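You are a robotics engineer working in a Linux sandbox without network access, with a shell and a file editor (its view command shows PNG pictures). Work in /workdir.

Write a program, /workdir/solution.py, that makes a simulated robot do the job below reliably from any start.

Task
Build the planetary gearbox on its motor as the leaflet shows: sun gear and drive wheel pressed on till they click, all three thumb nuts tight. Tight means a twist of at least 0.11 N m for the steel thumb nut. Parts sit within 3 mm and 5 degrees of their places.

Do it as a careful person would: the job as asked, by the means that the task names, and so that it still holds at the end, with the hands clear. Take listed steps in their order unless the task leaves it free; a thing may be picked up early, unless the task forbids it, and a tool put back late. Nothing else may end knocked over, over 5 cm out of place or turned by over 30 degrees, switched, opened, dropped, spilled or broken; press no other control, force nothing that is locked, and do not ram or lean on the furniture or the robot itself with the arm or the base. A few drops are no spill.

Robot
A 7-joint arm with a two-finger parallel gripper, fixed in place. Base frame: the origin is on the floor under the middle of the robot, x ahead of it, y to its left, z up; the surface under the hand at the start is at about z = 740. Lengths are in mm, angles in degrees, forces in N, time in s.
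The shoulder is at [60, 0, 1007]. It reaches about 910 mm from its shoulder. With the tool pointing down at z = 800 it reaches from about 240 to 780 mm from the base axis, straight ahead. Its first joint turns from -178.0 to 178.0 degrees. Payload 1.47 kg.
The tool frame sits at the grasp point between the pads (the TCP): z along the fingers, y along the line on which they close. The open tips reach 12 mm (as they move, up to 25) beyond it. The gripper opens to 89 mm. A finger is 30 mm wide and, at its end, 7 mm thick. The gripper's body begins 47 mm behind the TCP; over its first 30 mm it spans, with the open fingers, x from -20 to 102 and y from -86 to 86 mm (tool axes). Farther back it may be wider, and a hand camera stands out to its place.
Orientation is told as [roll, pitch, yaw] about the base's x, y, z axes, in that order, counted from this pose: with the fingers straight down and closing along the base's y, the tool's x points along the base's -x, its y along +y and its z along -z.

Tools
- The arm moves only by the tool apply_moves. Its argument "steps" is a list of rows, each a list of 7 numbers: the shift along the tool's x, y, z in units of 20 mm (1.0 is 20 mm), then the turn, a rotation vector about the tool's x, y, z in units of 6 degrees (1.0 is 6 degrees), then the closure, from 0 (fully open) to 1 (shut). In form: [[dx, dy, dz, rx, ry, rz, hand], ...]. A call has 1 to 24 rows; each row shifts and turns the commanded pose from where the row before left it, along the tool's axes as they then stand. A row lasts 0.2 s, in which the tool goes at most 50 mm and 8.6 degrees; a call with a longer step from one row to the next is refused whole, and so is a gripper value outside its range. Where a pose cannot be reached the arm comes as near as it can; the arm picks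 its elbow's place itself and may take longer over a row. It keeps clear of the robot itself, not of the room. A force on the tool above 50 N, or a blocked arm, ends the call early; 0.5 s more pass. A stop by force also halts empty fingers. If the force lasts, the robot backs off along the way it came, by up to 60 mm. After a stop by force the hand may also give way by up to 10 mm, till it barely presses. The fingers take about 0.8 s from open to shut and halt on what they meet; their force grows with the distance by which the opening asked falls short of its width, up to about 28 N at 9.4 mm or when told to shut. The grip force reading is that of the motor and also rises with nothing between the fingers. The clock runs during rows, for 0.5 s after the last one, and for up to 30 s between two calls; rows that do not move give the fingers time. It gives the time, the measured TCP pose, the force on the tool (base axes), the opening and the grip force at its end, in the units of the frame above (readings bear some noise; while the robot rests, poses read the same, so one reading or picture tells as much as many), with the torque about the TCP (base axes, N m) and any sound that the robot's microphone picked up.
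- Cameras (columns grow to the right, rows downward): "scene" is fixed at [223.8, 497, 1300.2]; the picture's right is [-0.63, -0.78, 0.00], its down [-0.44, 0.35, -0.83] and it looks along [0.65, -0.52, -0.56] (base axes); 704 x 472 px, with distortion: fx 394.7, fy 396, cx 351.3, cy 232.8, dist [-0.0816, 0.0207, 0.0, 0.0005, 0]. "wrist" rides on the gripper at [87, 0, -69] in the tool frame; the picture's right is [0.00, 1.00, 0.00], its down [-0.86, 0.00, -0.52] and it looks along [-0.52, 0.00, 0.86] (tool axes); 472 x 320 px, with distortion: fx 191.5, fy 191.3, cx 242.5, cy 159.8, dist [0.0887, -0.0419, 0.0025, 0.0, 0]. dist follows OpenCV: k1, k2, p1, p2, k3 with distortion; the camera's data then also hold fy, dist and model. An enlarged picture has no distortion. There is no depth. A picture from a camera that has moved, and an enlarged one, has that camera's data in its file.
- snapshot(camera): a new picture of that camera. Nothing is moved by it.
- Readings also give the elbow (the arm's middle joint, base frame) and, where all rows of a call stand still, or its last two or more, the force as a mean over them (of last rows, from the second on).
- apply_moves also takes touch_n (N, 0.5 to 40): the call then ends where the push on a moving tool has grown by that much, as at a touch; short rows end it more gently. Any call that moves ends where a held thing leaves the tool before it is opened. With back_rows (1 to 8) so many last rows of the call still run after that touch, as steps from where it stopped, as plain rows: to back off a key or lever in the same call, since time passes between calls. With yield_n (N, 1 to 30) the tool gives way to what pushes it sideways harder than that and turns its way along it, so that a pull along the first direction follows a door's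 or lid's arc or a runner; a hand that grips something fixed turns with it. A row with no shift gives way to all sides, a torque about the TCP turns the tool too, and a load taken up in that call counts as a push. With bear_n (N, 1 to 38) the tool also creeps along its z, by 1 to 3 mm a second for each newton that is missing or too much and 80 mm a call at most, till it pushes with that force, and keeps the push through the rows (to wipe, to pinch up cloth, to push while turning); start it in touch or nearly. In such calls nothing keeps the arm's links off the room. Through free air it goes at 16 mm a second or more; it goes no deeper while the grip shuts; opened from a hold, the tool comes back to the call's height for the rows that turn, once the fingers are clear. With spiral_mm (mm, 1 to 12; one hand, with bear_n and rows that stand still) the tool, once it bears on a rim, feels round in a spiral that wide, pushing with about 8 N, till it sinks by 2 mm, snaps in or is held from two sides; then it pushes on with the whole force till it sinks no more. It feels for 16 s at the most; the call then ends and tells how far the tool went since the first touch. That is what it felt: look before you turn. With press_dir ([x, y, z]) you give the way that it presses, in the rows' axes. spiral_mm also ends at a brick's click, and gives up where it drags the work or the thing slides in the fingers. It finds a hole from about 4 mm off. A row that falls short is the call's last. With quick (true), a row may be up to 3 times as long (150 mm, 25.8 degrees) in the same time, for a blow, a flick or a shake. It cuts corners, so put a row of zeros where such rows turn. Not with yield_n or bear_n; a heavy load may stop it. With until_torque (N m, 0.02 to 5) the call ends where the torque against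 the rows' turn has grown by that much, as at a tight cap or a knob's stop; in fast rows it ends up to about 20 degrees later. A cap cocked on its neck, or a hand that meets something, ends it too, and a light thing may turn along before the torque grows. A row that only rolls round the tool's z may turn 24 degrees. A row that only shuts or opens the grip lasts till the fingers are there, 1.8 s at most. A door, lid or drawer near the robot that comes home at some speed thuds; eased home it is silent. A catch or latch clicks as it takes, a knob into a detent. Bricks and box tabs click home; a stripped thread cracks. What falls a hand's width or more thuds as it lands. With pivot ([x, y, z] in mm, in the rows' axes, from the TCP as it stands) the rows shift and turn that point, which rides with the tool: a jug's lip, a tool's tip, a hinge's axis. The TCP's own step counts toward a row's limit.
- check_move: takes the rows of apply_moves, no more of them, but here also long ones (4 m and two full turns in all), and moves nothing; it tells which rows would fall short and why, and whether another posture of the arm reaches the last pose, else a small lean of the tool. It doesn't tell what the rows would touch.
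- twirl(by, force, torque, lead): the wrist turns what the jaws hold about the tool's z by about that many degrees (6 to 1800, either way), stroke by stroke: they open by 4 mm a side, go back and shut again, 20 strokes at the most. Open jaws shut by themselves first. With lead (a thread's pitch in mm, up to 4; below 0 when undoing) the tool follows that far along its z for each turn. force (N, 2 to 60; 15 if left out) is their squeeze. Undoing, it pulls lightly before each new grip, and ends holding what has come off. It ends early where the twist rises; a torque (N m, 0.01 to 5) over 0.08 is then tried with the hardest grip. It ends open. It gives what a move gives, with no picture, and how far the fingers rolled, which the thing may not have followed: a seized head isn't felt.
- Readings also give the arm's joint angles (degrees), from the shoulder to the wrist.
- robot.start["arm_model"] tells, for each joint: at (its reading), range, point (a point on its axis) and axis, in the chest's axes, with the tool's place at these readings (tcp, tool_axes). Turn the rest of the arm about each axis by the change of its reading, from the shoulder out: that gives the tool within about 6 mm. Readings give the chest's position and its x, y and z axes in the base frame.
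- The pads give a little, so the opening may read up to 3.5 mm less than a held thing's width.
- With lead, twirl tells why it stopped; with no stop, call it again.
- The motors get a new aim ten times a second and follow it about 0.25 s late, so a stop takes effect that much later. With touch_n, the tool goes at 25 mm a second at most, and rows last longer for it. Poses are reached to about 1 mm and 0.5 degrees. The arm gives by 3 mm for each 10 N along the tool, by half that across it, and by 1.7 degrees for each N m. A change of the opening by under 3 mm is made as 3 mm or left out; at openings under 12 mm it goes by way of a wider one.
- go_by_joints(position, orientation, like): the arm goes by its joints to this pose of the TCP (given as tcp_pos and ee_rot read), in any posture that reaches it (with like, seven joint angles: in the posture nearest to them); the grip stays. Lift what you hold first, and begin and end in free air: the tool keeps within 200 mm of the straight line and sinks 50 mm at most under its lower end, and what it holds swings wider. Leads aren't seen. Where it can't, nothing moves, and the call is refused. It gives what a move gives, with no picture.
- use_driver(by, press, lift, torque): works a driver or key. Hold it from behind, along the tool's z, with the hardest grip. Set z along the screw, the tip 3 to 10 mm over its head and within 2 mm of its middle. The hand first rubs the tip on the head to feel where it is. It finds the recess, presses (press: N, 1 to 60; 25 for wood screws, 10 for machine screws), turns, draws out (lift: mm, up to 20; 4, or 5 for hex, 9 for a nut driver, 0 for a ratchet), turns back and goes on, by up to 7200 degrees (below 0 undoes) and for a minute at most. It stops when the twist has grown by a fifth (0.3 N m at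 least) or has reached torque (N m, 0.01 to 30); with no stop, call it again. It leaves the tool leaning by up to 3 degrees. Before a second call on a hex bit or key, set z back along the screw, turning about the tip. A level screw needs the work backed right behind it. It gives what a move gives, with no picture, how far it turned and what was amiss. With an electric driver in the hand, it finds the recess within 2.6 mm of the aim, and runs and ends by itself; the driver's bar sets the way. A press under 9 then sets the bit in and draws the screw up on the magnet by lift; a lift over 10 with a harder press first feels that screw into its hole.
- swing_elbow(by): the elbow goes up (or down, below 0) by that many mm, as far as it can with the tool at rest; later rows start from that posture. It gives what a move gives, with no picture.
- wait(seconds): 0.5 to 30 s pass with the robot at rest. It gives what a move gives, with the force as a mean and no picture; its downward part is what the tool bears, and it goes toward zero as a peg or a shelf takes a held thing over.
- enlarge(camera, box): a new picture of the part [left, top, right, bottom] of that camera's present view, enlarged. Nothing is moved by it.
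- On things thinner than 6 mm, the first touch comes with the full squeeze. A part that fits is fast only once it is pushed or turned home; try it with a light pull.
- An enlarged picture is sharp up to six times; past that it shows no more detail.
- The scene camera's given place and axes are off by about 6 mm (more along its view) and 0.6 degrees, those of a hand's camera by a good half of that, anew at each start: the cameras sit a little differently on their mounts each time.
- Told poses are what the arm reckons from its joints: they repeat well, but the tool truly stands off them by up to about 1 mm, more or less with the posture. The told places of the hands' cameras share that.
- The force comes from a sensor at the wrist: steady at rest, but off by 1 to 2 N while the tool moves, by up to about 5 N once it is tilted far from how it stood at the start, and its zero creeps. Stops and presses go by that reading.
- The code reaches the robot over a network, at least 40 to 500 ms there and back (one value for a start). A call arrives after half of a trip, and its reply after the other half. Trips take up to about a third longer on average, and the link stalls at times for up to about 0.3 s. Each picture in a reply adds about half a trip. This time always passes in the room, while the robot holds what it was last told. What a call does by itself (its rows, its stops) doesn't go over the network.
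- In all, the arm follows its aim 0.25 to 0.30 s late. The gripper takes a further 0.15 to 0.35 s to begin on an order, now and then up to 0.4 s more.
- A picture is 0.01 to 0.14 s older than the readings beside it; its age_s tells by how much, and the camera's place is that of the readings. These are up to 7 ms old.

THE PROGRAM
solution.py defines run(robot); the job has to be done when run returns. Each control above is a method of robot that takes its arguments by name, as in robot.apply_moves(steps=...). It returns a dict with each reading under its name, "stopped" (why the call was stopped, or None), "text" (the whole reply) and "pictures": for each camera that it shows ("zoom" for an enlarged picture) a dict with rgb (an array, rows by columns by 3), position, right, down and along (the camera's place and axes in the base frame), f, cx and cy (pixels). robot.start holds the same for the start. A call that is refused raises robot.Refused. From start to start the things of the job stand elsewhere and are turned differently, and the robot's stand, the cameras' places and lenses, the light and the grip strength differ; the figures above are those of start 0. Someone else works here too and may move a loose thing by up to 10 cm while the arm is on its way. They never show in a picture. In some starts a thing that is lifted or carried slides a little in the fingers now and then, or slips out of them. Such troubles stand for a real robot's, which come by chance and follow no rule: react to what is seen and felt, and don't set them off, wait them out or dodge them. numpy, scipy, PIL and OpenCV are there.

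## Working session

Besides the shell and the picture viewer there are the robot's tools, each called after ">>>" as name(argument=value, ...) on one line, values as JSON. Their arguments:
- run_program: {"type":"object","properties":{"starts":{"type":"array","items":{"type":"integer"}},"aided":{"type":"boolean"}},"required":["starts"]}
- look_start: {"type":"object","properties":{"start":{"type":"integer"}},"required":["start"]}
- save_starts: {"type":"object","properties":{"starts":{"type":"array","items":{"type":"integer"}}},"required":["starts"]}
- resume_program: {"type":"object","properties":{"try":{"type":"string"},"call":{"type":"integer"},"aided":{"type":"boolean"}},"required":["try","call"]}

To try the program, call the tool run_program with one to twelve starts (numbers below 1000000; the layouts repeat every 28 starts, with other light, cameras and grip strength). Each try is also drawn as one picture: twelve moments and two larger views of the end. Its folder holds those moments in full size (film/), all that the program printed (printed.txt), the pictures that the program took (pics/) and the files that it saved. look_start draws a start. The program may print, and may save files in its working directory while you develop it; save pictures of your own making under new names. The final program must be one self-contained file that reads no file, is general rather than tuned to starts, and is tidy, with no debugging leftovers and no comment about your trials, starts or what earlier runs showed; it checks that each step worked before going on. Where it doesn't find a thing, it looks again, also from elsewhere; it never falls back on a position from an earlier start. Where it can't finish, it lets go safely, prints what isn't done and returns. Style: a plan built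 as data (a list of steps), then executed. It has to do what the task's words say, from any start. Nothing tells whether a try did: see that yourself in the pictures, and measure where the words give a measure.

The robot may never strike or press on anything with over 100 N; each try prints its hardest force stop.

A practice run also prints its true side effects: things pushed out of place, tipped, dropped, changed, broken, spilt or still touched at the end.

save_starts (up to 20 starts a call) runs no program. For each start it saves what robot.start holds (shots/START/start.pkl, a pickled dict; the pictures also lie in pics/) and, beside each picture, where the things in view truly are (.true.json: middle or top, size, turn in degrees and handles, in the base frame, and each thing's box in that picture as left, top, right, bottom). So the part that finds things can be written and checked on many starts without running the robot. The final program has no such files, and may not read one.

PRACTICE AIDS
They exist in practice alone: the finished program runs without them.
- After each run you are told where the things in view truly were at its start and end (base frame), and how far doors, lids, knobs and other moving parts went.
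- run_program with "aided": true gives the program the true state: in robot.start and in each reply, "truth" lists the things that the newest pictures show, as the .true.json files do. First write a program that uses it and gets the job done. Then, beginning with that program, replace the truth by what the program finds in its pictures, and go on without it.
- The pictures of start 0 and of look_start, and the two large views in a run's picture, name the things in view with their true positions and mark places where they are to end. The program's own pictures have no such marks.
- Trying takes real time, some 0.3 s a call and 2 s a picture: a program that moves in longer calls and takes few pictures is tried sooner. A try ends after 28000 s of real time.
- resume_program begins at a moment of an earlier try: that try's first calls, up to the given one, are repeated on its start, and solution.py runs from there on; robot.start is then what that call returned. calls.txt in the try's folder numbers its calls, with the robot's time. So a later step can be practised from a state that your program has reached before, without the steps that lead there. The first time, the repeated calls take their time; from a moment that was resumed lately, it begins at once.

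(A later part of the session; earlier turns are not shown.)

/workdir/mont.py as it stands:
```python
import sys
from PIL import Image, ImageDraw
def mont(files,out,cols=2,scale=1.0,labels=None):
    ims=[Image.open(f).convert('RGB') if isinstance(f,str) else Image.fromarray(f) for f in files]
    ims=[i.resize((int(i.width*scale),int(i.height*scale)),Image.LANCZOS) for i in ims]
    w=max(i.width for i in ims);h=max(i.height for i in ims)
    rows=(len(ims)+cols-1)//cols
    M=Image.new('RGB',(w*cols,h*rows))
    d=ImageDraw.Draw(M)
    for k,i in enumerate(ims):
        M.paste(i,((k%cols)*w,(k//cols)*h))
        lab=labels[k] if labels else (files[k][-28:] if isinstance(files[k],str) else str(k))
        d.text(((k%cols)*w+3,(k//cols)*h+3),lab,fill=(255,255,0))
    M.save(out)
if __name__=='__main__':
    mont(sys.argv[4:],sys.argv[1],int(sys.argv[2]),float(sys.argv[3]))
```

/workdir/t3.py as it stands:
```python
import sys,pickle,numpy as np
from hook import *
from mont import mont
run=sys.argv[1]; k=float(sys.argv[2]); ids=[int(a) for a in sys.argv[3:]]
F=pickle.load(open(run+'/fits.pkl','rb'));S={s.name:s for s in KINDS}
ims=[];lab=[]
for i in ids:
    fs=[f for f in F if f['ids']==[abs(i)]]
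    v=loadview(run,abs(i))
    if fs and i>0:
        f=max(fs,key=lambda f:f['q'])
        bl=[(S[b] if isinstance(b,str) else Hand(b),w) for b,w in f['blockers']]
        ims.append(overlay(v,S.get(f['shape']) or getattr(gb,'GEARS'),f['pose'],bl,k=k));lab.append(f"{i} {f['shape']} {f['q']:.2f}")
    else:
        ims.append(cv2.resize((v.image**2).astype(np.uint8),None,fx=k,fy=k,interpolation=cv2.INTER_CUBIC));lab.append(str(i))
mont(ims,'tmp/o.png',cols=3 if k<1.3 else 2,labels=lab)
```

View /workdir/runs/017_start153/film.png

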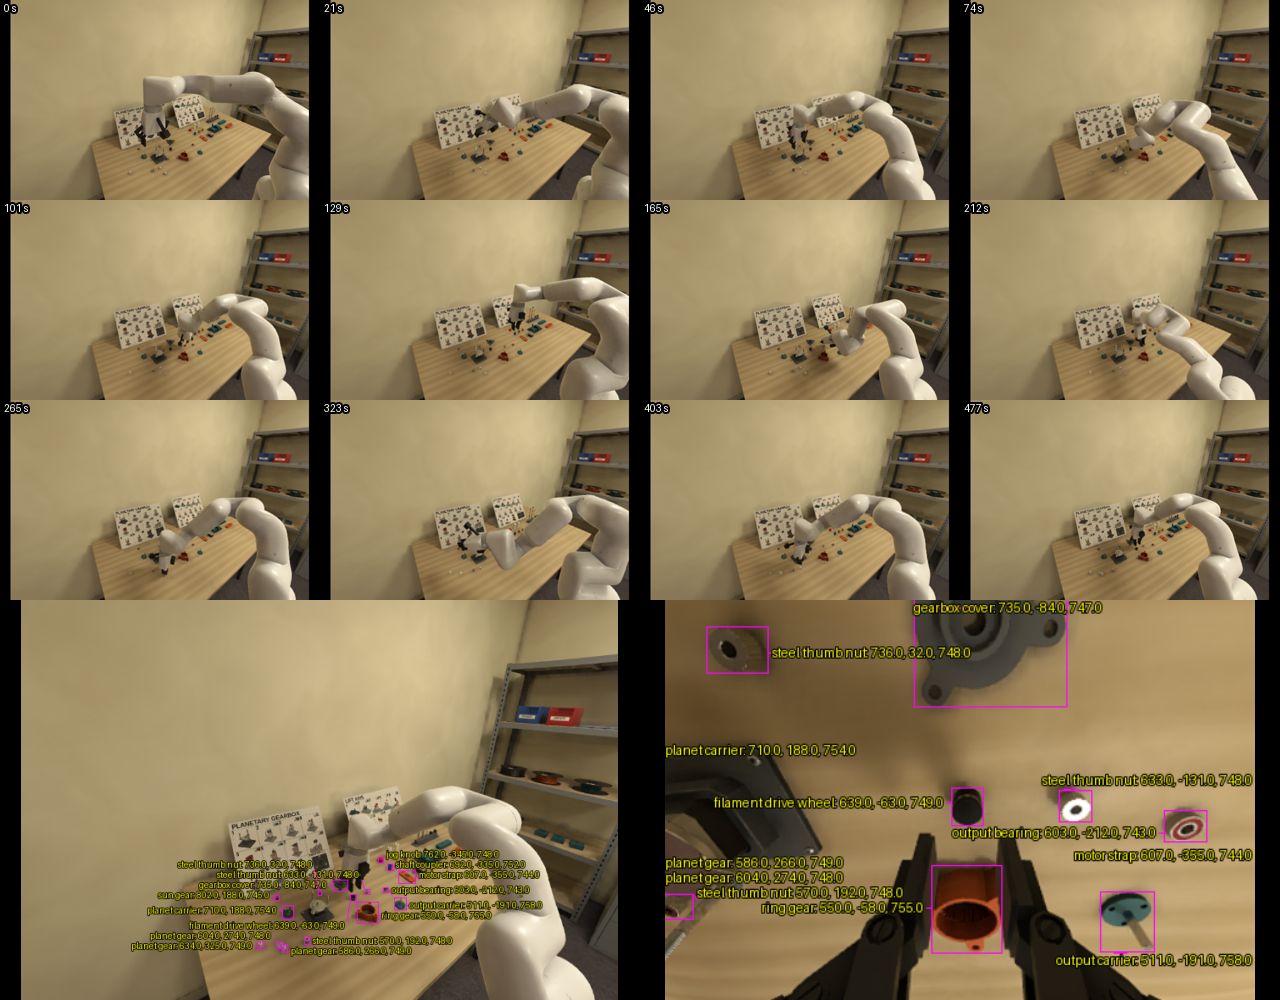

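```bash
cd /workdir; grep "^#1[345][0-9] \|^#20[0-9] \|^#23[0-9]" runs/017_start153/log.txt | cut -c1-170; python3 t3.py runs/017_start153 1.0 91 137 139 199 209 211 222 -150 197
```

```text
#134 t179 mv4  P[572.4 -120.4 1000.3] R[-0.1 15.3 166.7] F[0.3 -0.1 -0.1] T[0.02 0.04 -0.02] w27.4 g0.0 J3 25  
#135 t180 go_by_joints  P[526.8 -109.6 1000.5] R[-0.2 0.0 166.7] F[0.4 0.1 0.1] T[-0.02 0.05 -0.01] w27.4 g0.0 J3 24  
#136 t186 mv23  P[629.6 -150.7 810.5] R[-0.3 61.9 -99.9] F[-0.7 -0.6 1.3] T[-0.12 -0.02 -0.09] w27.4 g0.0 J3 18  
#138 t194 mv23  P[617.2 -133.8 814.1] R[-0.3 50.2 169.6] F[0.3 -0.2 0.6] T[0.03 0.12 0.00] w27.4 g0.2 J3 -22  
#140 t200 mv11 {'touch_n': 4} P[617.9 -133.9 770.3] R[-0.5 50.1 169.1] F[0.2 -0.5 0.4] T[0.06 0.09 0.04] w27.4 g0.1 J3 -30  
#141 t201 mv2 {'touch_n': 4} P[617.7 -133.9 769.7] R[-0.5 50.2 169.1] F[0.0 -0.5 0.8] T[0.07 0.12 0.05] w27.4 g0.0 J3 -30  
#142 t203 mv2  P[617.7 -133.9 769.7] R[0.2 50.0 169.7] F[0.1 -0.2 0.3] T[0.02 0.07 -0.01] w16.7 g26.5 J3 -30  
#143 t208 mv17  P[649.3 -131.4 813.1] R[-0.1 -19.8 -177.9] F[0.3 -0.2 0.1] T[0.04 0.02 -0.01] w16.7 g27.2 J3 -41  
#144 t212 mv20 {'touch_n': 3} P[649.8 -131.3 769.3] R[-0.1 -19.8 -177.8] F[0.3 0.0 1.0] T[-0.02 0.05 0.01] w16.7 g27.1 J3 -39 STOP row 19: touch 
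#145 t214 mv2  P[649.8 -131.3 769.3] R[-0.1 -19.8 -177.8] F[0.3 -0.0 0.5] T[0.05 0.02 -0.01] w27.0 g0.1 J3 -39  
#146 t216 mv5  P[649.6 -131.1 814.7] R[-0.1 -19.8 -177.8] F[0.7 -0.1 0.1] T[0.02 0.09 -0.01] w27.0 g0.0 J3 -40  
#147 t218 mv8  P[648.6 -130.6 964.0] R[-0.1 -19.6 -177.8] F[-0.1 0.1 0.1] T[-0.01 -0.02 0.02] w27.0 g0.0 J3 -35  {'out of reach, approached as far as the arm can': 'row 6
#148 t221 go_by_joints  P[528.2 -103.7 1000.4] R[-0.2 -0.2 167.3] F[0.4 -0.2 0.0] T[0.04 0.07 0.00] w27.0 g0.1 J3 -3  
#149 t224 mv12  P[632.4 -131.7 819.2] R[-0.1 0.0 166.8] F[0.1 0.0 0.0] T[0.00 0.02 0.00] w27.0 g0.1 J3 -1  
#151 t229 mv10  P[584.9 -120.1 930.6] R[0.0 15.1 167.3] F[0.1 -0.2 0.0] T[0.04 0.02 0.01] w88.9 g0.1 J3 -1  
#200 t306 mv11 {'touch_n': 4} P[610.9 306.2 770.4] R[-0.1 -11.0 -104.3] F[0.4 0.2 0.0] T[-0.02 0.06 -0.02] w26.2 g0.1 J3 11  
#201 t308 mv2  P[611.0 306.3 770.8] R[-0.1 -11.0 -104.3] F[0.2 0.2 0.2] T[0.00 0.07 -0.02] w16.7 g26.9 J3 11  
#202 t313 mv20  P[565.1 255.6 806.6] R[-0.1 62.1 -153.3] F[-0.2 -0.6 0.6] T[0.00 0.08 0.05] w16.7 g26.9 J3 45  
#203 t317 mv20 {'touch_n': 3} P[565.9 255.9 764.9] R[-0.1 62.1 -153.3] F[-0.2 -0.3 1.0] T[0.00 0.05 0.02] w16.7 g26.7 J3 41 STOP row 17: touch 
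#204 t318 mv2  P[565.9 255.9 764.9] R[-0.1 62.1 -153.3] F[-0.3 -0.4 0.5] T[0.00 0.04 0.01] w27.0 g0.0 J3 41  
#205 t320 mv5  P[564.6 256.0 809.5] R[-0.1 62.1 -153.3] F[-0.5 -0.9 0.5] T[0.02 0.05 0.06] w27.0 g0.1 J3 44  
#206 t323 mv8  P[565.3 255.5 1000.2] R[0.0 62.1 -153.2] F[-0.7 -0.8 0.3] T[0.04 0.00 0.05] w21.7 g0.0 J3 73  
#207 t326 go_by_joints  P[487.6 217.3 1000.0] R[0.0 0.1 -153.0] F[0.2 0.0 -0.5] T[0.00 0.04 -0.01] w21.7 g0.0 J3 14  
#208 t329 mv12  P[586.5 266.3 821.1] R[-0.3 0.0 -149.8] F[0.0 -0.1 -0.2] T[0.03 0.00 0.00] w21.7 g0.1 J3 12  
#234 t372 mv21  P[588.6 293.9 811.3] R[0.2 62.0 121.1] F[0.5 0.4 0.3] T[0.01 0.07 -0.10] w27.7 g0.0 J3 -2  
#236 t381 mv21  P[550.5 260.3 930.2] R[0.1 15.0 -151.9] F[-0.2 -0.3 -0.3] T[0.05 -0.01 0.01] w88.9 g0.0 J3 15  
```

View /workdir/tmp/o.png

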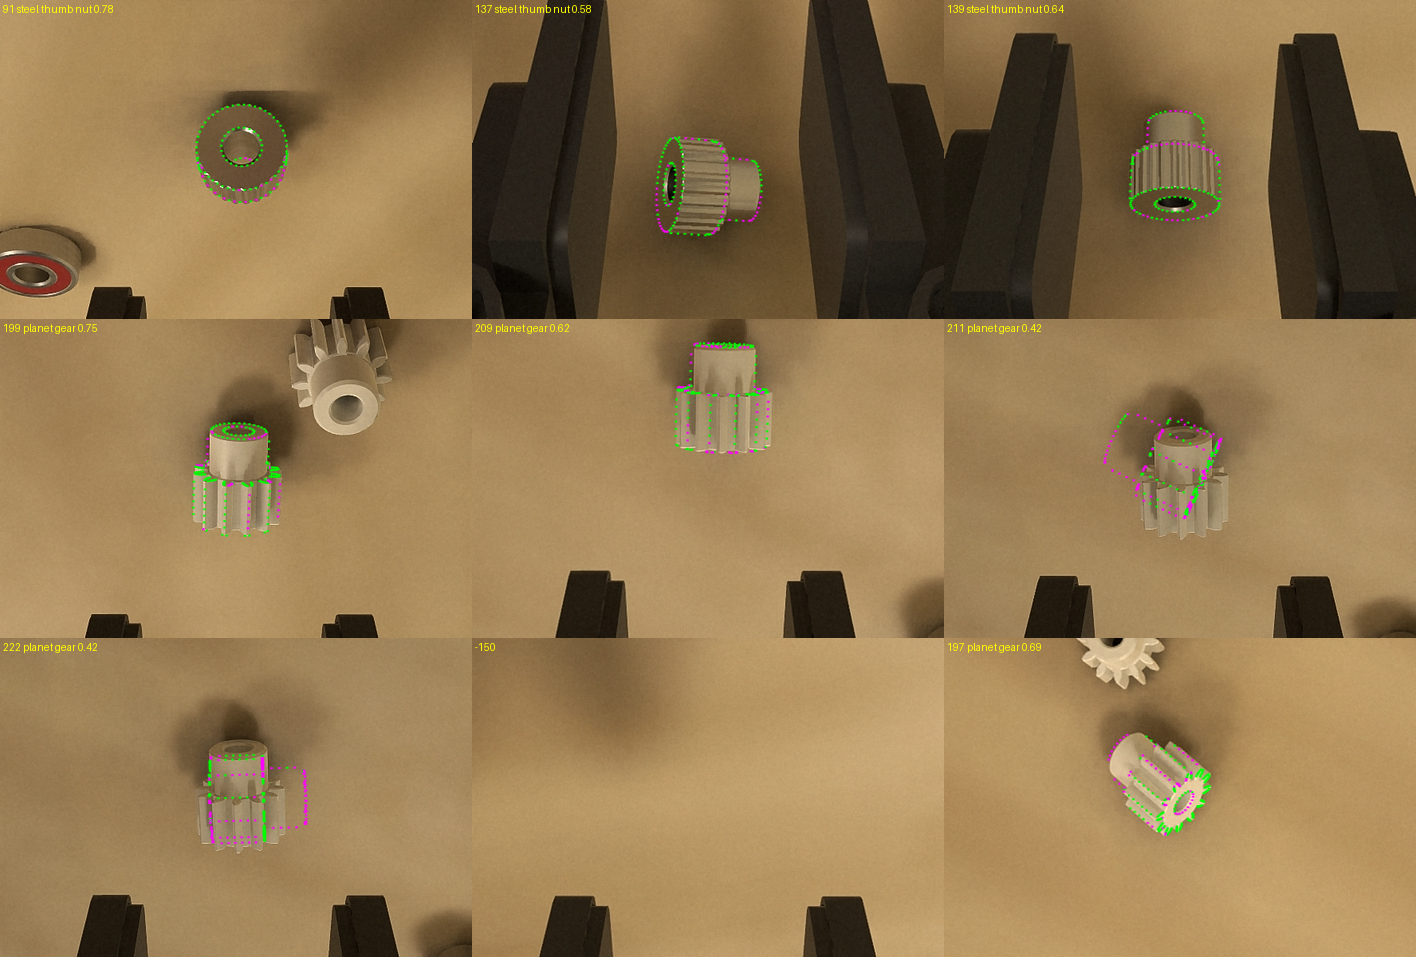

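```bash
cd /workdir && ls && wc -l src/*.py && cat build.sh && cat dev_run.py
```

```text
__pycache__
build.sh
dev.py
dev_run.py
dev_topple.py
ed.py
gb.py
hook.py
m1.py
m2.py
m3.py
meas.py
mont.py
pics
resume.py
runs
shots
solution.py
src
start0
t1.py
t2.py
t3.py
t4.py
t5.py
t6.py
t7.py
t8.py
t9.py
tmp
topple.py
   97 src/a_head.py
  216 src/b_shapes.py
  348 src/c_vision.py
  141 src/d_arm.py
  240 src/e_bench.py
   47 src/f_plan.py
  481 src/g_build.py
 1570 total
#!/bin/bash
cd /workdir; cat src/[a-z]_*.py > gb.py
import sys; sys.path.insert(0,'/workdir')
import gb,hook,traceback
from gb import *
from hook import say,f1
def run(robot):
    robot=hook.spy(robot);hook.watch()
    B=Builder(robot,PLAN);arm=B.arm;b=B.bench;cam=B.camera
    try:
        B.prepare()
        for t in b.things: say('THING',t.shape.name,f1(t.pose[:3,3]),'%.2f'%t.quality)
        for k,st in enumerate(PLAN):
            hook.checkpoint(B,k);say('STEP',k,st.shape.name)
            B.perform(st)
        hook.checkpoint(B,13);B.retire()
        print('done')
    except Exception as e:
        print('TROUBLE',repr(e)[:100]);say(traceback.format_exc());hook.evidence(robot)
```

```bash
cd /workdir && cat src/a_*.py src/b_*.py src/c_*.py
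```

```text
"""Builds the planetary gearbox on its motor, in the order of the leaflet.

Lengths are in mm, angles in degrees, forces in N.  A pose is a 4 x 4 matrix.  Parts are found by fitting
their outlines to enlarged pictures of the wrist camera.
"""
from contextlib import suppress
from dataclasses import dataclass, field, replace
from functools import cache, cached_property
from itertools import chain, product, takewhile

import cv2
import numpy as np
from scipy.optimize import least_squares
from scipy.spatial.transform import Rotation


class Trouble(Exception):
    """A step did not work."""


class Dropped(Exception):
    """The held part has left the fingers."""


# ---------------------------------------------------------------------------------------------- geometry

def pose(position=(0, 0, 0), turn=(0, 0, 0)):
    """The pose at a position, turned by a rotation vector."""
    matrix = np.eye(4)
    matrix[:3, :3] = Rotation.from_rotvec(turn, degrees=True).as_matrix()
    matrix[:3, 3] = position
    return matrix


def upright(position=(0, 0, 0), yaw=0.0):
    return pose(position, (0, 0, yaw))


def shifted(frame, shift):
    """The pose moved along the base's axes."""
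    return pose(shift) @ frame


def raised(frame, by):
    return shifted(frame, (0, 0, by))


def inverse(frame):
    return np.linalg.inv(frame)


def transform(frame, points):
    return np.asarray(points, float) @ frame[:3, :3].T + frame[:3, 3]


def turn_of(frame):
    return Rotation.from_matrix(frame[:3, :3]).as_rotvec(degrees=True)


def yaw_of(frame):
    return bearing(frame[:2, 0])


def lean_of(frame):
    """The angle between a pose's z and the vertical."""
    return np.degrees(np.arccos(np.clip(frame[2, 2], -1, 1)))


def bearing(vector):
    return np.degrees(np.arctan2(vector[1], vector[0]))


def polar(radius, angle, z=0.0):
    return np.array([radius * np.cos(np.radians(angle)), radius * np.sin(np.radians(angle)), z])


def wrap(angle, period=360.0):
    return (angle + period / 2) % period - period / 2


def turned_near(frame, yaw, period):
    """Of the poses that look the same, the one whose yaw is nearest to `yaw`."""
    return frame @ upright(yaw=period * round(wrap(yaw - yaw_of(frame)) / period)) if period else frame


def apart(a, b):
    """The level distance between two poses."""
    return np.linalg.norm(a[:2, 3] - b[:2, 3])


def tool_pose(position, heading, tilt=0.0):
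    """Fingers down, the camera's side toward `heading`, the finger tips swung that way by `tilt`."""
    return upright(position, heading) @ pose(turn=(0, -tilt, 0)) @ pose(turn=(180, 0, 0))


def tilt_of(tool):
    return np.degrees(np.arcsin(np.clip(tool[2, 0], -1, 1)))


# ------------------------------------------------------------------------------------- shapes of the parts

STUD_CIRCLE = 35.5
PIN_CIRCLE = 15.0
THIRDS = (0.0, 120.0, 240.0)


@dataclass(eq=False)
class Shape:
    """A part in its own frame: the origin is under its middle, z runs up its axis."""
    name: str
    radius: float
    height: float
    period: float           # the turn that maps it onto itself; 0 for a round part
    rims: list              # (radius, z) of the circles round its axis that show from above
    solids: list            # (x, y, inner radius, outer radius, bottom, top) of the tubes that hide things
    paint: tuple            # (name of the colour, radius, z) of a circle on which that colour shows
    outlines: list = field(default_factory=list)    # further edges: rows of a point and its direction
    posts: list = field(default_factory=list)       # (x, y, radius, bottom, top) of smooth cylinders
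    rests: tuple = ()       # the leans at which it may come to lie after a fall
    waist: float = 0.0      # the height at which it is gripped then
    underside: list = field(default_factory=list)   # edges that show only then
    barrels: list = field(default_factory=list)     # cylinders that show only then

    def edges(self, eye, fallen):
        """Points and directions of all edges, with the flanks of its cylinders as seen from `eye`."""
        rows = self.outlines + [arc(radius, z) for radius, z in self.rims] + self.underside * fallen
        for x, y, radius, bottom, top in self.posts + self.barrels * fallen:
            toward = eye[:2] - (x, y)
            distance = np.linalg.norm(toward)
            if distance > 0.25 * abs(eye[2] - top) + radius:
                for side in (-1, 1):
                    foot = polar(radius, bearing(toward) + side * np.degrees(np.arccos(radius / distance))) + (x, y, 0)
                    rows.append(stroke(foot + (0, 0, bottom), foot + (0, 0, top)))
        return np.vstack(rows)

    def visible_edges(self, frame, eye):
        """The edges, in its own frame, that it shows at this pose to an eye in the base frame."""
        eye = transform(inverse(frame), eye)
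        edges = self.edges(eye, has_fallen(frame))
        return edges[~self.hides(edges[:, :3], eye)]

    def middle(self, frame):
        return transform(frame, (0, 0, self.height / 2))

    def lowest(self, frame):
        """The height of its lowest point at this pose."""
        slope = np.linalg.norm(frame[2, :2])
        return min(transform(frame, (x, y, z))[2] - outer * slope for x, y, _, outer, *ends in self.solids for z in ends)

    def laid(self, frame, place):
        """The pose shifted so that it rests on a place, with its middle over it."""
        return shifted(frame, np.asarray(place) - (*self.middle(frame)[:2], self.lowest(frame)))

    def hides(self, points, eye):
        """Which of the points this part hides from `eye`."""
        hidden = np.zeros(len(points), bool)
        rays = eye - points
        rise = np.where(np.abs(rays[:, 2]) < 1e-6, 1e-6, rays[:, 2])
        square = np.maximum((rays[:, :2] ** 2).sum(1), 1e-9)
        for x, y, inner, outer, bottom, top in self.solids:
            ends = np.sort(np.clip((np.array([[bottom + 0.2], [top - 0.2]]) - points[:, 2]) / rise, 0, 1), axis=0)
            offset = points[:, :2] - (x, y)
            nearest = np.clip(-(offset * rays[:, :2]).sum(1) / square, *ends)
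            reach = np.linalg.norm(offset + np.vstack([ends, nearest])[..., None] * rays[:, :2], axis=2)
            hidden |= (ends[1] > ends[0]) & (reach[2] < outer - 0.15) & (reach[:2].max(0) > inner + 0.15)
        return hidden


def has_fallen(frame):
    return bool(lean_of(frame) > 25)


def arc(radius, z, centre=(0, 0), first=0.0, last=360.0):
    count = int(np.ceil((last - first) / 360 * np.clip(6 * radius, 20, 110)))
    angle = np.radians(first + (np.arange(count) + 0.5) * (last - first) / count)
    cos, sin = np.cos(angle), np.sin(angle)
    return np.stack([centre[0] + radius * cos, centre[1] + radius * sin, z + 0 * cos, -sin, cos, 0 * cos], 1)


def stroke(start, end, spacing=1.5):
    start, end = np.array(start, float), np.array(end, float)
    length = np.linalg.norm(end - start)
    count = int(np.ceil(length / spacing))
    share = (np.arange(count)[:, None] + 0.5) / count
    return np.hstack([start + share * (end - start), np.tile((end - start) / length, (count, 1))])


def repeated(edges, period=120.0, first=0.0):
    """The edges, again and again round the axis."""
    edges = np.vstack(edges)
    turns = [upright(yaw=yaw)[:3, :3].T for yaw in np.arange(first, first + 360, period)]
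    return np.vstack([np.hstack([edges[:, :3] @ turn, edges[:, 3:] @ turn]) for turn in turns])


def three(circle, *sizes):
    return [(*polar(circle, angle)[:2], *sizes) for angle in THIRDS]


def lug_outline(z):
    """The three lugs that the motor's plate, the ring gear and the cover share."""
    return repeated([arc(6.85, z, (STUD_CIRCLE, 0), -90, 90),
                     stroke((27.5, 6.85, z), (STUD_CIRCLE, 6.85, z)), stroke((27.5, -6.85, z), (STUD_CIRCLE, -6.85, z))])


def lugged_solids(inner, bottom, top):
    return ([(0, 0, inner, 27.35, bottom, top)] + three(STUD_CIRCLE, 3.6, 6.85, bottom, top)
            + three(28.5, -1, 4.5, bottom, top))


def tooth_outline(z):
    return repeated([stroke((r0, side * w0, z), (r1, side * w1, z), 0.5) for side in (-1, 1)
                     for r0, w0, r1, w1 in ((6.4, 0.8, 7.4, 0.74), (7.4, 0.74, 8.4, 0.36))], 30)


def tooth_tips():
    return repeated([stroke((8.5, 0, 1), (8.5, 0, 9))], 30)


MOTOR = Shape(
    "motor", 62, 43, 120, [(27.35, 0)],
    lugged_solids(-1, -3, 0) + three(STUD_CIRCLE, -1, 3, 0, 42.5) + [(0, 0, -1, 2.5, 0, 14.4), (0, 0, -1, 4.5, 0, 4)]
    + [(0, 0, -1, 32, -43, -3), (0, 0, -1, 46, -48, -42)]
    + [(x * offset, y * offset, -1, 46 - offset, -48, -41) for x in (-1, 1) for y in (-1, 1) for offset in (25, 39)],
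    ("steel", 18, 0), [lug_outline(0), repeated([arc(2.35, 43.2, (STUD_CIRCLE, 0))]), arc(1.8, 15)],
    three(STUD_CIRCLE, 3, 2, 42) + [(0, 0, 2.5, 5, 14)])
CARRIER = Shape(
    "planet carrier", 19.8, 27.5, 120, [(19.8, 4.45), (5.15, 4.5)],
    [(0, 0, 5.15, 19.8, 0, 4.45)] + three(PIN_CIRCLE, -1, 2.45, 0, 26.7), ("teal", 10, 4.5),
    [repeated([arc(1.72, 27.45, (PIN_CIRCLE, 0))])], three(PIN_CIRCLE, 2.45, 12, 26),
    rests=(114, 180), waist=2.2, underside=[arc(19.8, 0), arc(5.15, 0)])
SUN = Shape(
    "sun gear", 8.7, 10, 30, [(2.7, 10)], [(0, 0, 2.6, 8.55, 0, 10)], ("brass", 4.5, 10),
    [tooth_outline(10), repeated([arc(5.95, 10, first=11, last=19)], 30)],
    rests=(90,), waist=5, underside=[tooth_outline(0), arc(2.7, 0), tooth_tips()])
PLANET = Shape(
    "planet gear", 8.7, 18, 30, [(2.9, 18), (5.2, 18)], [(0, 0, 2.6, 5.7, 0, 17.9), (0, 0, 2.6, 8.55, 0, 10)],
    ("white", 4.2, 18), [tooth_outline(10)], [(0, 0, 5.8, 11, 17)],
    rests=(90, 110, 180), waist=5, underside=[tooth_outline(0), arc(2.9, 0), tooth_tips()])
RING = Shape(
    "ring gear", 42.5, 28.8, 120, [(24.05, 28.8), (27.38, 28.8)], lugged_solids(24, 0, 28.8), ("orange", 25.7, 28.8),
    [lug_outline(28.8), repeated([arc(3.2, 28.8, (STUD_CIRCLE, 0))])])
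OUTPUT = Shape(
    "output carrier", 19.8, 35.8, 120, [(19.85, 6.35), (3.2, 35.8)], [(0, 0, -1, 19.8, 0, 6.35), (0, 0, -1, 3.95, 0, 35.1)],
    ("teal", 10, 6.4), [repeated([arc(2.74, 6.35, (PIN_CIRCLE, 0))])], [(0, 0, 3.95, 14, 34.5)],
    rests=(118,), waist=3.2, underside=[arc(19.85, 0)])
COVER = Shape(
    "gearbox cover", 42.5, 13.8, 120, [(27.35, 5.1), (14.75, 13.7), (11.22, 13.8), (5.33, 9.4)],
    lugged_solids(5, 0, 5.1) + [(0, 0, 11.2, 14.75, 0, 13.7), (0, 0, 5.3, 14.75, 0, 9.4)],
    ("dark", 21, 5), [lug_outline(5.1), repeated([arc(3.24, 5.1, (STUD_CIRCLE, 0))])])
BEARING = Shape(
    "output bearing", 11, 7, 0, [(10.55, 6.9), (9.4, 6.9), (5.97, 6.9), (4.5, 6.9)], [(0, 0, 4.2, 11, 0, 6.5)], ("red", 7.8, 7))
NUT = Shape(
    "steel thumb nut", 8.6, 16.3, 0, [(8.25, 16.3), (3.74, 16.3)], [(0, 0, 3.2, 8.25, 8, 16.3), (0, 0, 3.2, 5.5, 0, 8)],
    ("steel", 6, 16), posts=[(0, 0, 8.4, 8, 16)],
    rests=(70, 90, 180), waist=12, underside=[arc(5.4, 0), arc(3.2, 0), arc(8.25, 8)], barrels=[(0, 0, 5.5, 0.5, 7.5)])
WHEEL = Shape(
    "drive wheel", 10, 17, 0, [(9.95, 16.65)], [(0, 0, -1, 9.95, 0.5, 16.65)], ("black", 6, 17), [arc(9.92, 0.8)],
    rests=(90, 180), waist=8.5, underside=[arc(4.2, 0)], barrels=[(0, 0, 10, 1, 16)])
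KINDS = (MOTOR, RING, COVER, CARRIER, OUTPUT, BEARING, WHEEL, SUN, PLANET, NUT)


# ------------------------------------------------------------------------------------- shape of the gripper

FULL_OPENING = 89.0
CORNER_RADIUS = 4.0


def tip_length(opening):
    """How far the finger tips reach beyond the TCP: they swing on links 55 mm long."""
    return np.sqrt(55.0 ** 2 - (opening / 2 - 8.9) ** 2) - 30.0


class Hand:
    """The gripper at an opening, as boxes in the tool's frame."""

    def __init__(self, opening):
        self.opening = opening
        pad, tip = opening / 2, tip_length(opening)
        finger = np.array([[(-15, pad, tip - 50), (15, pad + 7, tip)],
                           [(-8.5, pad, tip - 60), (8.5, pad + 13, tip - 8)],
                           [(-15, pad, -75), (15, 51 + 0.4 * opening, tip - 62)]])
        body, camera = [(-25, -52, -140), (25, 52, -45)], [(66, -18, -110), (104, 18, -47)]
        plug, wrist = [(-62, -25, -140), (-25, 25, -95)], [(-50, -50, -300), (50, 50, -140)]
        self.boxes = np.vstack([finger, np.sort(finger * (1, -1, 1), axis=1), [body, camera, plug, wrist]])

    def hides(self, points, eye):
        """Which of the points the fingers hide from `eye`."""
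        rays = np.where(np.abs(eye - points) < 1e-6, 1e-6, eye - points)
        boxes = self.boxes[:6] + np.array([[-0.5], [0.5]])
        crossings = np.sort((boxes[:, :, None] - points) / rays, axis=1)
        return (np.maximum(crossings[:, 0].max(2), 0) < crossings[:, 1].min(2)).any(0)

    @cached_property
    def skin(self):
        """Points on the undersides and the ends of the boxes, closest together near the finger tips."""
        points = []
        for low, high in self.boxes:
            spacing = 2.5 if high[2] > 0 else 7.0
            x, y, z = (np.linspace(a, b, int((b - a) / spacing) + 2) for a, b in zip(low, high))
            for face in ((x, y, z[-1:]), (x[[0, -1]], y, z[::-2])):
                points.append(np.stack(np.meshgrid(*face), -1).reshape(-1, 3))
        points = np.vstack(points)
        corner = np.clip(np.abs(points[:, 0]) - 15 + CORNER_RADIUS, 0, CORNER_RADIUS)
        lowest = tip_length(self.opening) - CORNER_RADIUS + np.sqrt(CORNER_RADIUS ** 2 - corner ** 2)
        return np.column_stack([points[:, :2], np.minimum(points[:, 2], lowest)])

    def lowest(self, tool):
        return transform(tool, self.skin)[:, 2].min()


@cache
def hand_at(opening):
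    return Hand(opening)


# ------------------------------------------------------------------------------------------------ vision
EDGE_CONTRAST = 0.7

# The least and the most that a colour differs from the table's: brightness, red over green, green over blue.
PAINTS = {
    "orange": ((-1.2, 0.25, 0.0), (0.4, 1.0, 0.9)),
    "dark": ((-1.3, -0.3, -0.5), (-0.1, 0.05, -0.06)),
    "teal": ((-1.2, -1.1, -0.55), (0.3, -0.28, -0.08)),
    "red": ((-1.7, 0.3, -0.4), (0.0, 1.3, 0.2)),
    "black": ((-3.0, -0.3, -0.5), (-0.75, 0.15, 0.15)),
    "brass": ((-1.3, -0.1, 0.3), (0.9, 0.4, 1.6)),
    "white": ((-0.1, -0.25, -0.5), (1.2, 0.02, -0.06)),
    "steel": ((-1.0, -0.25, -0.5), (1.3, 0.04, -0.02)),
}


class View:
    """An enlarged picture with the pose of its camera."""

    def __init__(self, picture, camera):
        self.told, self.camera = camera_pose(picture), camera
        self.focal, self.centre = picture["f"], np.array([picture["cx"], picture["cy"]])
        self.image = np.sqrt(picture["rgb"].astype(np.float32))
        self.smooth = cv2.GaussianBlur(self.image, (0, 0), 0.8)
        self.size = np.array(self.image.shape[1::-1])

    def project(self, points):
        """The pixels of points given in the camera's frame."""
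        return self.focal * points[..., :2] / np.maximum(points[..., 2:], 1.0) + self.centre

    def pixels(self, points):
        return self.project(transform(inverse(self.camera), points))
< truncated lines 348-396 >
... - yy, 2 * xy, xx + yy]), where=inside)
            np.copyto(self.image[window], flat, where=inside)
        strengths = tensor[::3, ::3, 2]
        floor = 0.03 + (8 * np.percentile(strengths[strengths > 0], 30) if strengths.any() else 0)
        self.lines = [cv2.GaussianBlur(tensor[..., k] / (tensor[..., 2] + floor), (0, 0), 0.7) for k in (0, 1)]

    def scale(self, z):
        return (self.eye[2] - self.z) / (self.eye[2] - z)

    def cells(self, points):
        """Where points show in this view."""
        return (self.eye[:2] + (points[..., :2] - self.eye[:2]) * self.scale(points[..., 2:]) - self.low) / self.grain

    def circle_fit(self, radius, z):
        """For each cell, how well a circle at height z over it runs along edges."""
        scale = self.scale(z)
        radius = radius * scale / self.grain
        x, y = np.meshgrid(*[np.arange(-int(radius) - 2, int(radius) + 3)] * 2)
        weight = np.maximum(0, 1 - np.abs(np.hypot(x, y) - radius))
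        fit = sum(cv2.filter2D(lines, -1, weight * part(2 * np.arctan2(y, x)) / weight.sum())
                  for lines, part in zip(self.lines, (np.cos, np.sin)))
        mapping = np.column_stack([scale * np.eye(2), self.cells(np.array([*self.low, z]))])
        return cv2.warpAffine(fit, mapping, tuple(self.size), flags=cv2.INTER_LINEAR | cv2.WARP_INVERSE_MAP)

    def peaks(self, scores, least, z, count):
        """The highest peaks of a map, as (score, position at height z)."""
        rows, columns = np.nonzero((scores >= cv2.dilate(scores, np.ones((7, 7)))) & (scores > least))
        best = np.argsort(-scores[rows, columns])[:count]
        return [(scores[rows[k], columns[k]], np.array([*(self.low + self.grain * np.array([columns[k], rows[k]])), z]))
                for k in best]

    def candidates(self, shape, z, count):
        """The places where the circles of a shape standing at height z fit best, as (score, position)."""
        return self.peaks(np.mean([self.circle_fit(radius, z + rise) for radius, rise in shape.rims], 0), 0.12, z, count)

    def clutter(self, size):
        """The places round which edges run in many directions, as they do on a small thing but not in wood."""
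        blurred = [cv2.GaussianBlur(lines, (0, 0), size / self.grain) for lines in (np.hypot(*self.lines), *self.lines)]
        return [place for _, place in self.peaks(blurred[0] - np.hypot(*blurred[1:]), 0.03, self.z, 200)]

    def best_lies(self, shape, lean, position, reach):
        """The two poses near a position, well apart in heading, at which a shape at this lean fits best."""
        steps = np.arange(-reach, reach + 0.1, 0.8)
        shifts = np.array([(x, y, 0) for x in steps for y in steps])
        options = []
        for heading in range(0, 360, 8):
            frame = shape.laid(upright(yaw=heading) @ pose(turn=(0, lean, 0)) @ upright(yaw=shape.period / 2), position)
            edges = shape.visible_edges(frame, self.eye)
            points = transform(frame, edges[:, :3])
            along = (self.cells(points + 0.01 * edges[:, 3:] @ frame[:3, :3].T) - self.cells(points)) @ (1, 1j)
            double, cells = np.exp(2j * np.angle(along)), self.cells(points + shifts[:, None])
            scores = -(sample(self.lines[0], cells) * double.real + sample(self.lines[1], cells) * double.imag).mean(1)
            options.append((scores.max(), heading, shifted(frame, shifts[scores.argmax()])))
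        first = max(options)
        return [first[2], max(option for option in options if abs(wrap(option[1] - first[1])) > 100)[2]]

    def best_yaw(self, shape, position):
        """The yaw at which the outlines of a shape at this position run along edges best, and how well."""
        if not shape.period:
            return 0.0, 0.0
        edges = np.vstack(shape.outlines)
        yaws = np.arange(0, shape.period, 1.0)
        turn = np.exp(1j * np.radians(yaws))[:, None]
        flat, along = (edges[:, 0] + 1j * edges[:, 1]) * turn, (edges[:, 3] + 1j * edges[:, 4]) * turn
        cells = self.cells(np.dstack([flat.real, flat.imag, edges[:, 2] + 0 * flat.real]) + position)
        fit = -(sample(self.lines[0], cells) * (along ** 2).real + sample(self.lines[1], cells) * (along ** 2).imag).mean(1)
        return yaws[fit.argmax()], fit.max()

    def colour(self, position, radius, z):
        """The median colour on a circle, as logarithms of red, green and blue."""
        colours = sample(self.image, self.cells(arc(radius, z)[None, :, :3] + position))[0]
        colours = colours[colours[:, 0] > 0]
        return 2 * np.log(np.median(colours, 0) + 1) if len(colours) else np.zeros(3)

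    def tint(self, shape, position):
        """The colour of a shape's top against the table round it: brightness, red over green, green over blue."""
        table = self.colour(np.array([*position[:2], self.z]), shape.radius + 14, 0)
        red, green, blue = self.colour(position, *shape.paint[1:]) - table
        return np.array([green, red - green, green - blue])


@dataclass
class Sight:
    """A shape in a picture.  `place` gives its pose in the camera's frame from the numbers that are sought."""
    view: View
    shape: Shape
    place: callable
    blockers: list = field(default_factory=list)    # (shape, pose in the base frame) of what may hide it

    def match(self, numbers, width):
        """The visible edge points, each with the picture's edge within `width` of it and that edge's strength."""
        view, frame = self.view, self.place(numbers)
        edges = self.shape.visible_edges(view.camera @ frame, view.camera[:3, 3])
        points = transform(frame, edges[:, :3])
        visible = view.shows(view.project(points), 4)
        for blocker, where in self.blockers:
            into = inverse(where) @ view.camera
            visible &= ~blocker.hides(transform(into, points), into[:3, 3])
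        edges, points = edges[visible], points[visible]
        if len(edges) == 0:
            return np.zeros((0, 3)), np.zeros((0, 2)), np.zeros((0, 2)), np.zeros(0), np.zeros(0)
        pixels = view.project(points)
        along = view.project(points + 0.01 * edges[:, 3:] @ frame[:3, :3].T) - pixels
        along /= np.linalg.norm(along, axis=1, keepdims=True) + 1e-12
        across = along[:, ::-1] * (1, -1)
        sharpness = view.focal / points[:, 2]
        reach = max(1.5, width * np.median(sharpness))
        offsets = np.arange(-np.ceil(reach) - 1.5, np.ceil(reach) + 1.6, 0.5)
        probes = pixels[:, None] + across[:, None] * offsets[:, None]
        profile = sum(sample(view.smooth, probes + k * along[:, None]) for k in (-1.2, 0, 1.2)) / 3
        slope = np.linalg.norm(profile[:, 4:] - profile[:, :-4], axis=2)
        before, here, after = slope[:, :-2], slope[:, 1:-1], slope[:, 2:]
        merit = np.where((here >= before) & (here > after), np.sqrt(here), 0) * np.exp(-(offsets[3:-3] / reach) ** 2)
        pick = np.arange(len(edges)), merit.argmax(1)
        bend = np.minimum(before[pick] - 2 * here[pick] + after[pick], -1e-6)
        offset = offsets[3:-3][pick[1]] + np.clip(0.25 * (before[pick] - after[pick]) / bend, -0.5, 0.5)
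        strength = np.clip(here[pick] / EDGE_CONTRAST - 0.4, 0, 1) * (merit[pick] > 0)
        return edges[:, :3], pixels + across * offset[:, None], across, strength, sharpness

    def misfit(self, numbers, match):
        """By how many mm each edge point misses its edge in the picture."""
        points, found, across, _, sharpness = match
        return ((self.view.project(transform(self.place(numbers), points)) - found) * across).sum(1) / sharpness

    def agreement(self, numbers):
        """For each point of the visible outline, how well it lies on an edge of the picture, from 0 to 1."""
        match = self.match(numbers, 0.4)
        return (np.abs(self.misfit(numbers, match)) < 0.15 + 0.5 / match[4]) * np.sqrt(match[3])


def refine(sights, numbers, spreads, widths=(1.2, 0.7, 0.4, 0.3, 0.3)):
    """The numbers for which the shapes' edges lie on those of the pictures; `spreads` hold them near their start."""
    start = numbers = np.array(numbers, float)
    stiffness = np.diag(1 / np.array(spreads, float) ** 2)
    for width in widths:
        matches = [sight.match(numbers, width) for sight in sights]
        strength = np.concatenate([match[3] for match in matches])

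        def misfits(values):
            return np.concatenate([sight.misfit(values, match) for sight, match in zip(sights, matches)])

        error = misfits(numbers)
        slopes = np.transpose([misfits(numbers + 0.01 * unit) - error for unit in np.eye(len(numbers))]) / 0.01
        change = np.zeros(len(numbers))
        for _ in range(6):
            weight = strength / (1 + ((error + slopes @ change) / (0.4 * width)) ** 2) / 0.3 ** 2
            change = -np.linalg.solve(slopes.T * weight @ slopes + stiffness,
                                      slopes.T * weight @ error + stiffness @ (numbers - start))
        numbers = numbers + change
    return numbers


@dataclass(eq=False)
class Found:
    shape: Shape
    pose: np.ndarray
    quality: float = 1.0    # the share of its outline that lies on edges of the picture
    support: float = 0.0    # the count of the outline's points that do, less those that do not
    view: View = None

    @property
    def middle(self):
        return self.shape.middle(self.pose)


def fit(view, shape, guess, blockers=(), shift=(3, 3, 0.01), turn=(0.01, 0.01, 5), heading=0.0, spins=(0,), **options):
    """The pose of a shape near the guess, which is tried with each of the spins about its axis.

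    `shift` and `turn` tell how far off the guess may be, in level axes whose x points along `heading`.
    """
    spreads = [*shift, *turn[:2], turn[2] if shape.period or has_fallen(guess) else 0.01]
    level = upright(guess[:3, 3], heading)
    before, finds = inverse(view.camera) @ level, []
    for spin in spins:
        after = inverse(level) @ guess @ upright(yaw=spin)
        sight = Sight(view, shape, lambda numbers: before @ pose(numbers[:3], numbers[3:]) @ after, list(blockers))
        numbers = refine([sight], np.zeros(6), spreads, **options)
        agreement = sight.agreement(numbers)
        finds.append(Found(shape, view.camera @ sight.place(numbers), agreement.sum() / max(len(agreement), 30),
                           (2 * agreement - 1).sum(), view))
    return max(finds, key=lambda found: found.quality)


def search(view, shape, position, reach, blockers=(), slack=0.01, by_colour=False, fallen=False):
    """The shape as it fits best within `reach` of a position, or None; its height may be off by `slack`.

    It is taken to stand upright, unless it may have fallen.
    """
    position = np.array(position, float)
    eye = view.camera[:3, 3]
    lift = shape.height * np.linalg.norm(position[:2] - eye[:2]) / (eye[2] - position[2] - shape.height)
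    half = reach + 1.4 * shape.radius + 16 + lift
    grain = max(0.2 + 0.2 * fallen, 0.15 * slack, half / 260, 0.9 * np.linalg.norm(eye - position) / view.focal)
    top = TopView([view], position[:2] - half, position[:2] + half, position[2], grain)
    places = [place for _, place in top.candidates(shape, position[2], 12) if np.linalg.norm(place - position) <= reach
              and (not by_colour or painted(shape, top.tint(shape, place)))]
    guesses = [upright(place, top.best_yaw(shape, place)[0]) for place in places[:3]]
    for lean in shape.rests * fallen:
        guesses += top.best_lies(shape, lean, position, reach)
    options = [fit(view, shape, guess, blockers, (3, 3, slack)) for guess in guesses]
    return max(options, key=lambda found: found.support if fallen else found.quality, default=None)


def painted(shape, tint):
    low, high = PAINTS[shape.paint[0]]
    return bool(np.all((tint > low) & (tint < high)))


class Camera:
    """The wrist camera.

    The pose that it is told to have is `told_mount` on the tool, moved by `offset` along the base's axes.
    `correction` leads from there to its true pose.
    """

    def __init__(self, robot, arm):
        self.robot, self.arm = robot, arm
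        self.lens = robot.start["pictures"]["wrist"]
        self.told_mount = inverse(arm.pose) @ camera_pose(self.lens)
        self.offset, self.correction = np.zeros(3), np.eye(4)

    @property
    def mount(self):
        return self.told_mount @ self.correction

    def tool_at(self, told):
        """The tool's pose at a picture, which tells it more finely than the readings do."""
        return shifted(told, -self.offset) @ inverse(self.told_mount)

    def match_readings(self, tools, tolds):
        """Brings the told poses into line with the tool's readings, from pairs of them at several headings."""
        terms = np.vstack([np.hstack([tool[:3, :3], np.eye(3)[:, :2]]) for tool in tools])
        gaps = np.concatenate([told[:3, 3] - tool[:3, 3] for tool, told in zip(tools, tolds)])
        solution = np.linalg.lstsq(terms, gaps, rcond=None)[0]
        turn = np.mean([turn_of(inverse(tool) @ told) for tool, told in zip(tools, tolds)], 0)
        self.told_mount, self.offset = pose(solution[:3], turn), np.append(solution[3:], 0)

    def fingers(self, view):
        """The gripper, as something that hides things in a picture just taken."""
        return Hand(self.arm.opening), self.tool_at(view.told)

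    def enlarge(self, box):
        picture = self.robot.enlarge(camera="wrist", box=[int(round(side)) for side in box])["pictures"]["zoom"]
        return View(picture, self.tool_at(camera_pose(picture)) @ self.mount)

    def aim_at(self, centre, radius):
        """An enlarged picture of a ball round a point."""
        lens = self.lens
        corners = np.array([polar(radius, angle) for angle in range(0, 360, 30)])
        points = transform(inverse(self.arm.pose @ self.mount), centre) + corners
        flat = points[:, :2] / np.maximum(points[:, 2:], 1.0)
        square = np.minimum((flat ** 2).sum(1, keepdims=True), 2.0)
        pixels = lens["f"] * flat * (1 + lens["dist"][0] * square + lens["dist"][1] * square ** 2) + (lens["cx"], lens["cy"])
        size = np.array(lens["rgb"].shape[1::-1])
        half = np.minimum(np.maximum(np.ptp(pixels, axis=0) / 2, size / 12), size / 2)
        middle = np.clip((pixels.min(0) + pixels.max(0)) / 2, half, size - half)
        return self.enlarge([*(middle - half), *(middle + half)])

    def overview(self, z):
        """All that shows above the open fingers, laid flat at height z."""
        height, width = self.lens["rgb"].shape[:2]
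        views = [self.enlarge([left * width, top * height, (left + 0.315) * width, (top + 0.325) * height])
                 for top in (0, 0.31) for left in (0.055, 0.35, 0.645)]
        corners = np.vstack([view.on_plane(view.corners(), z) for view in views])[:, :2]
        eye = views[0].camera[:2, 3]
        return TopView(views, np.maximum(corners.min(0), eye - 450), np.minimum(corners.max(0), eye + 450), z, 0.75)
```

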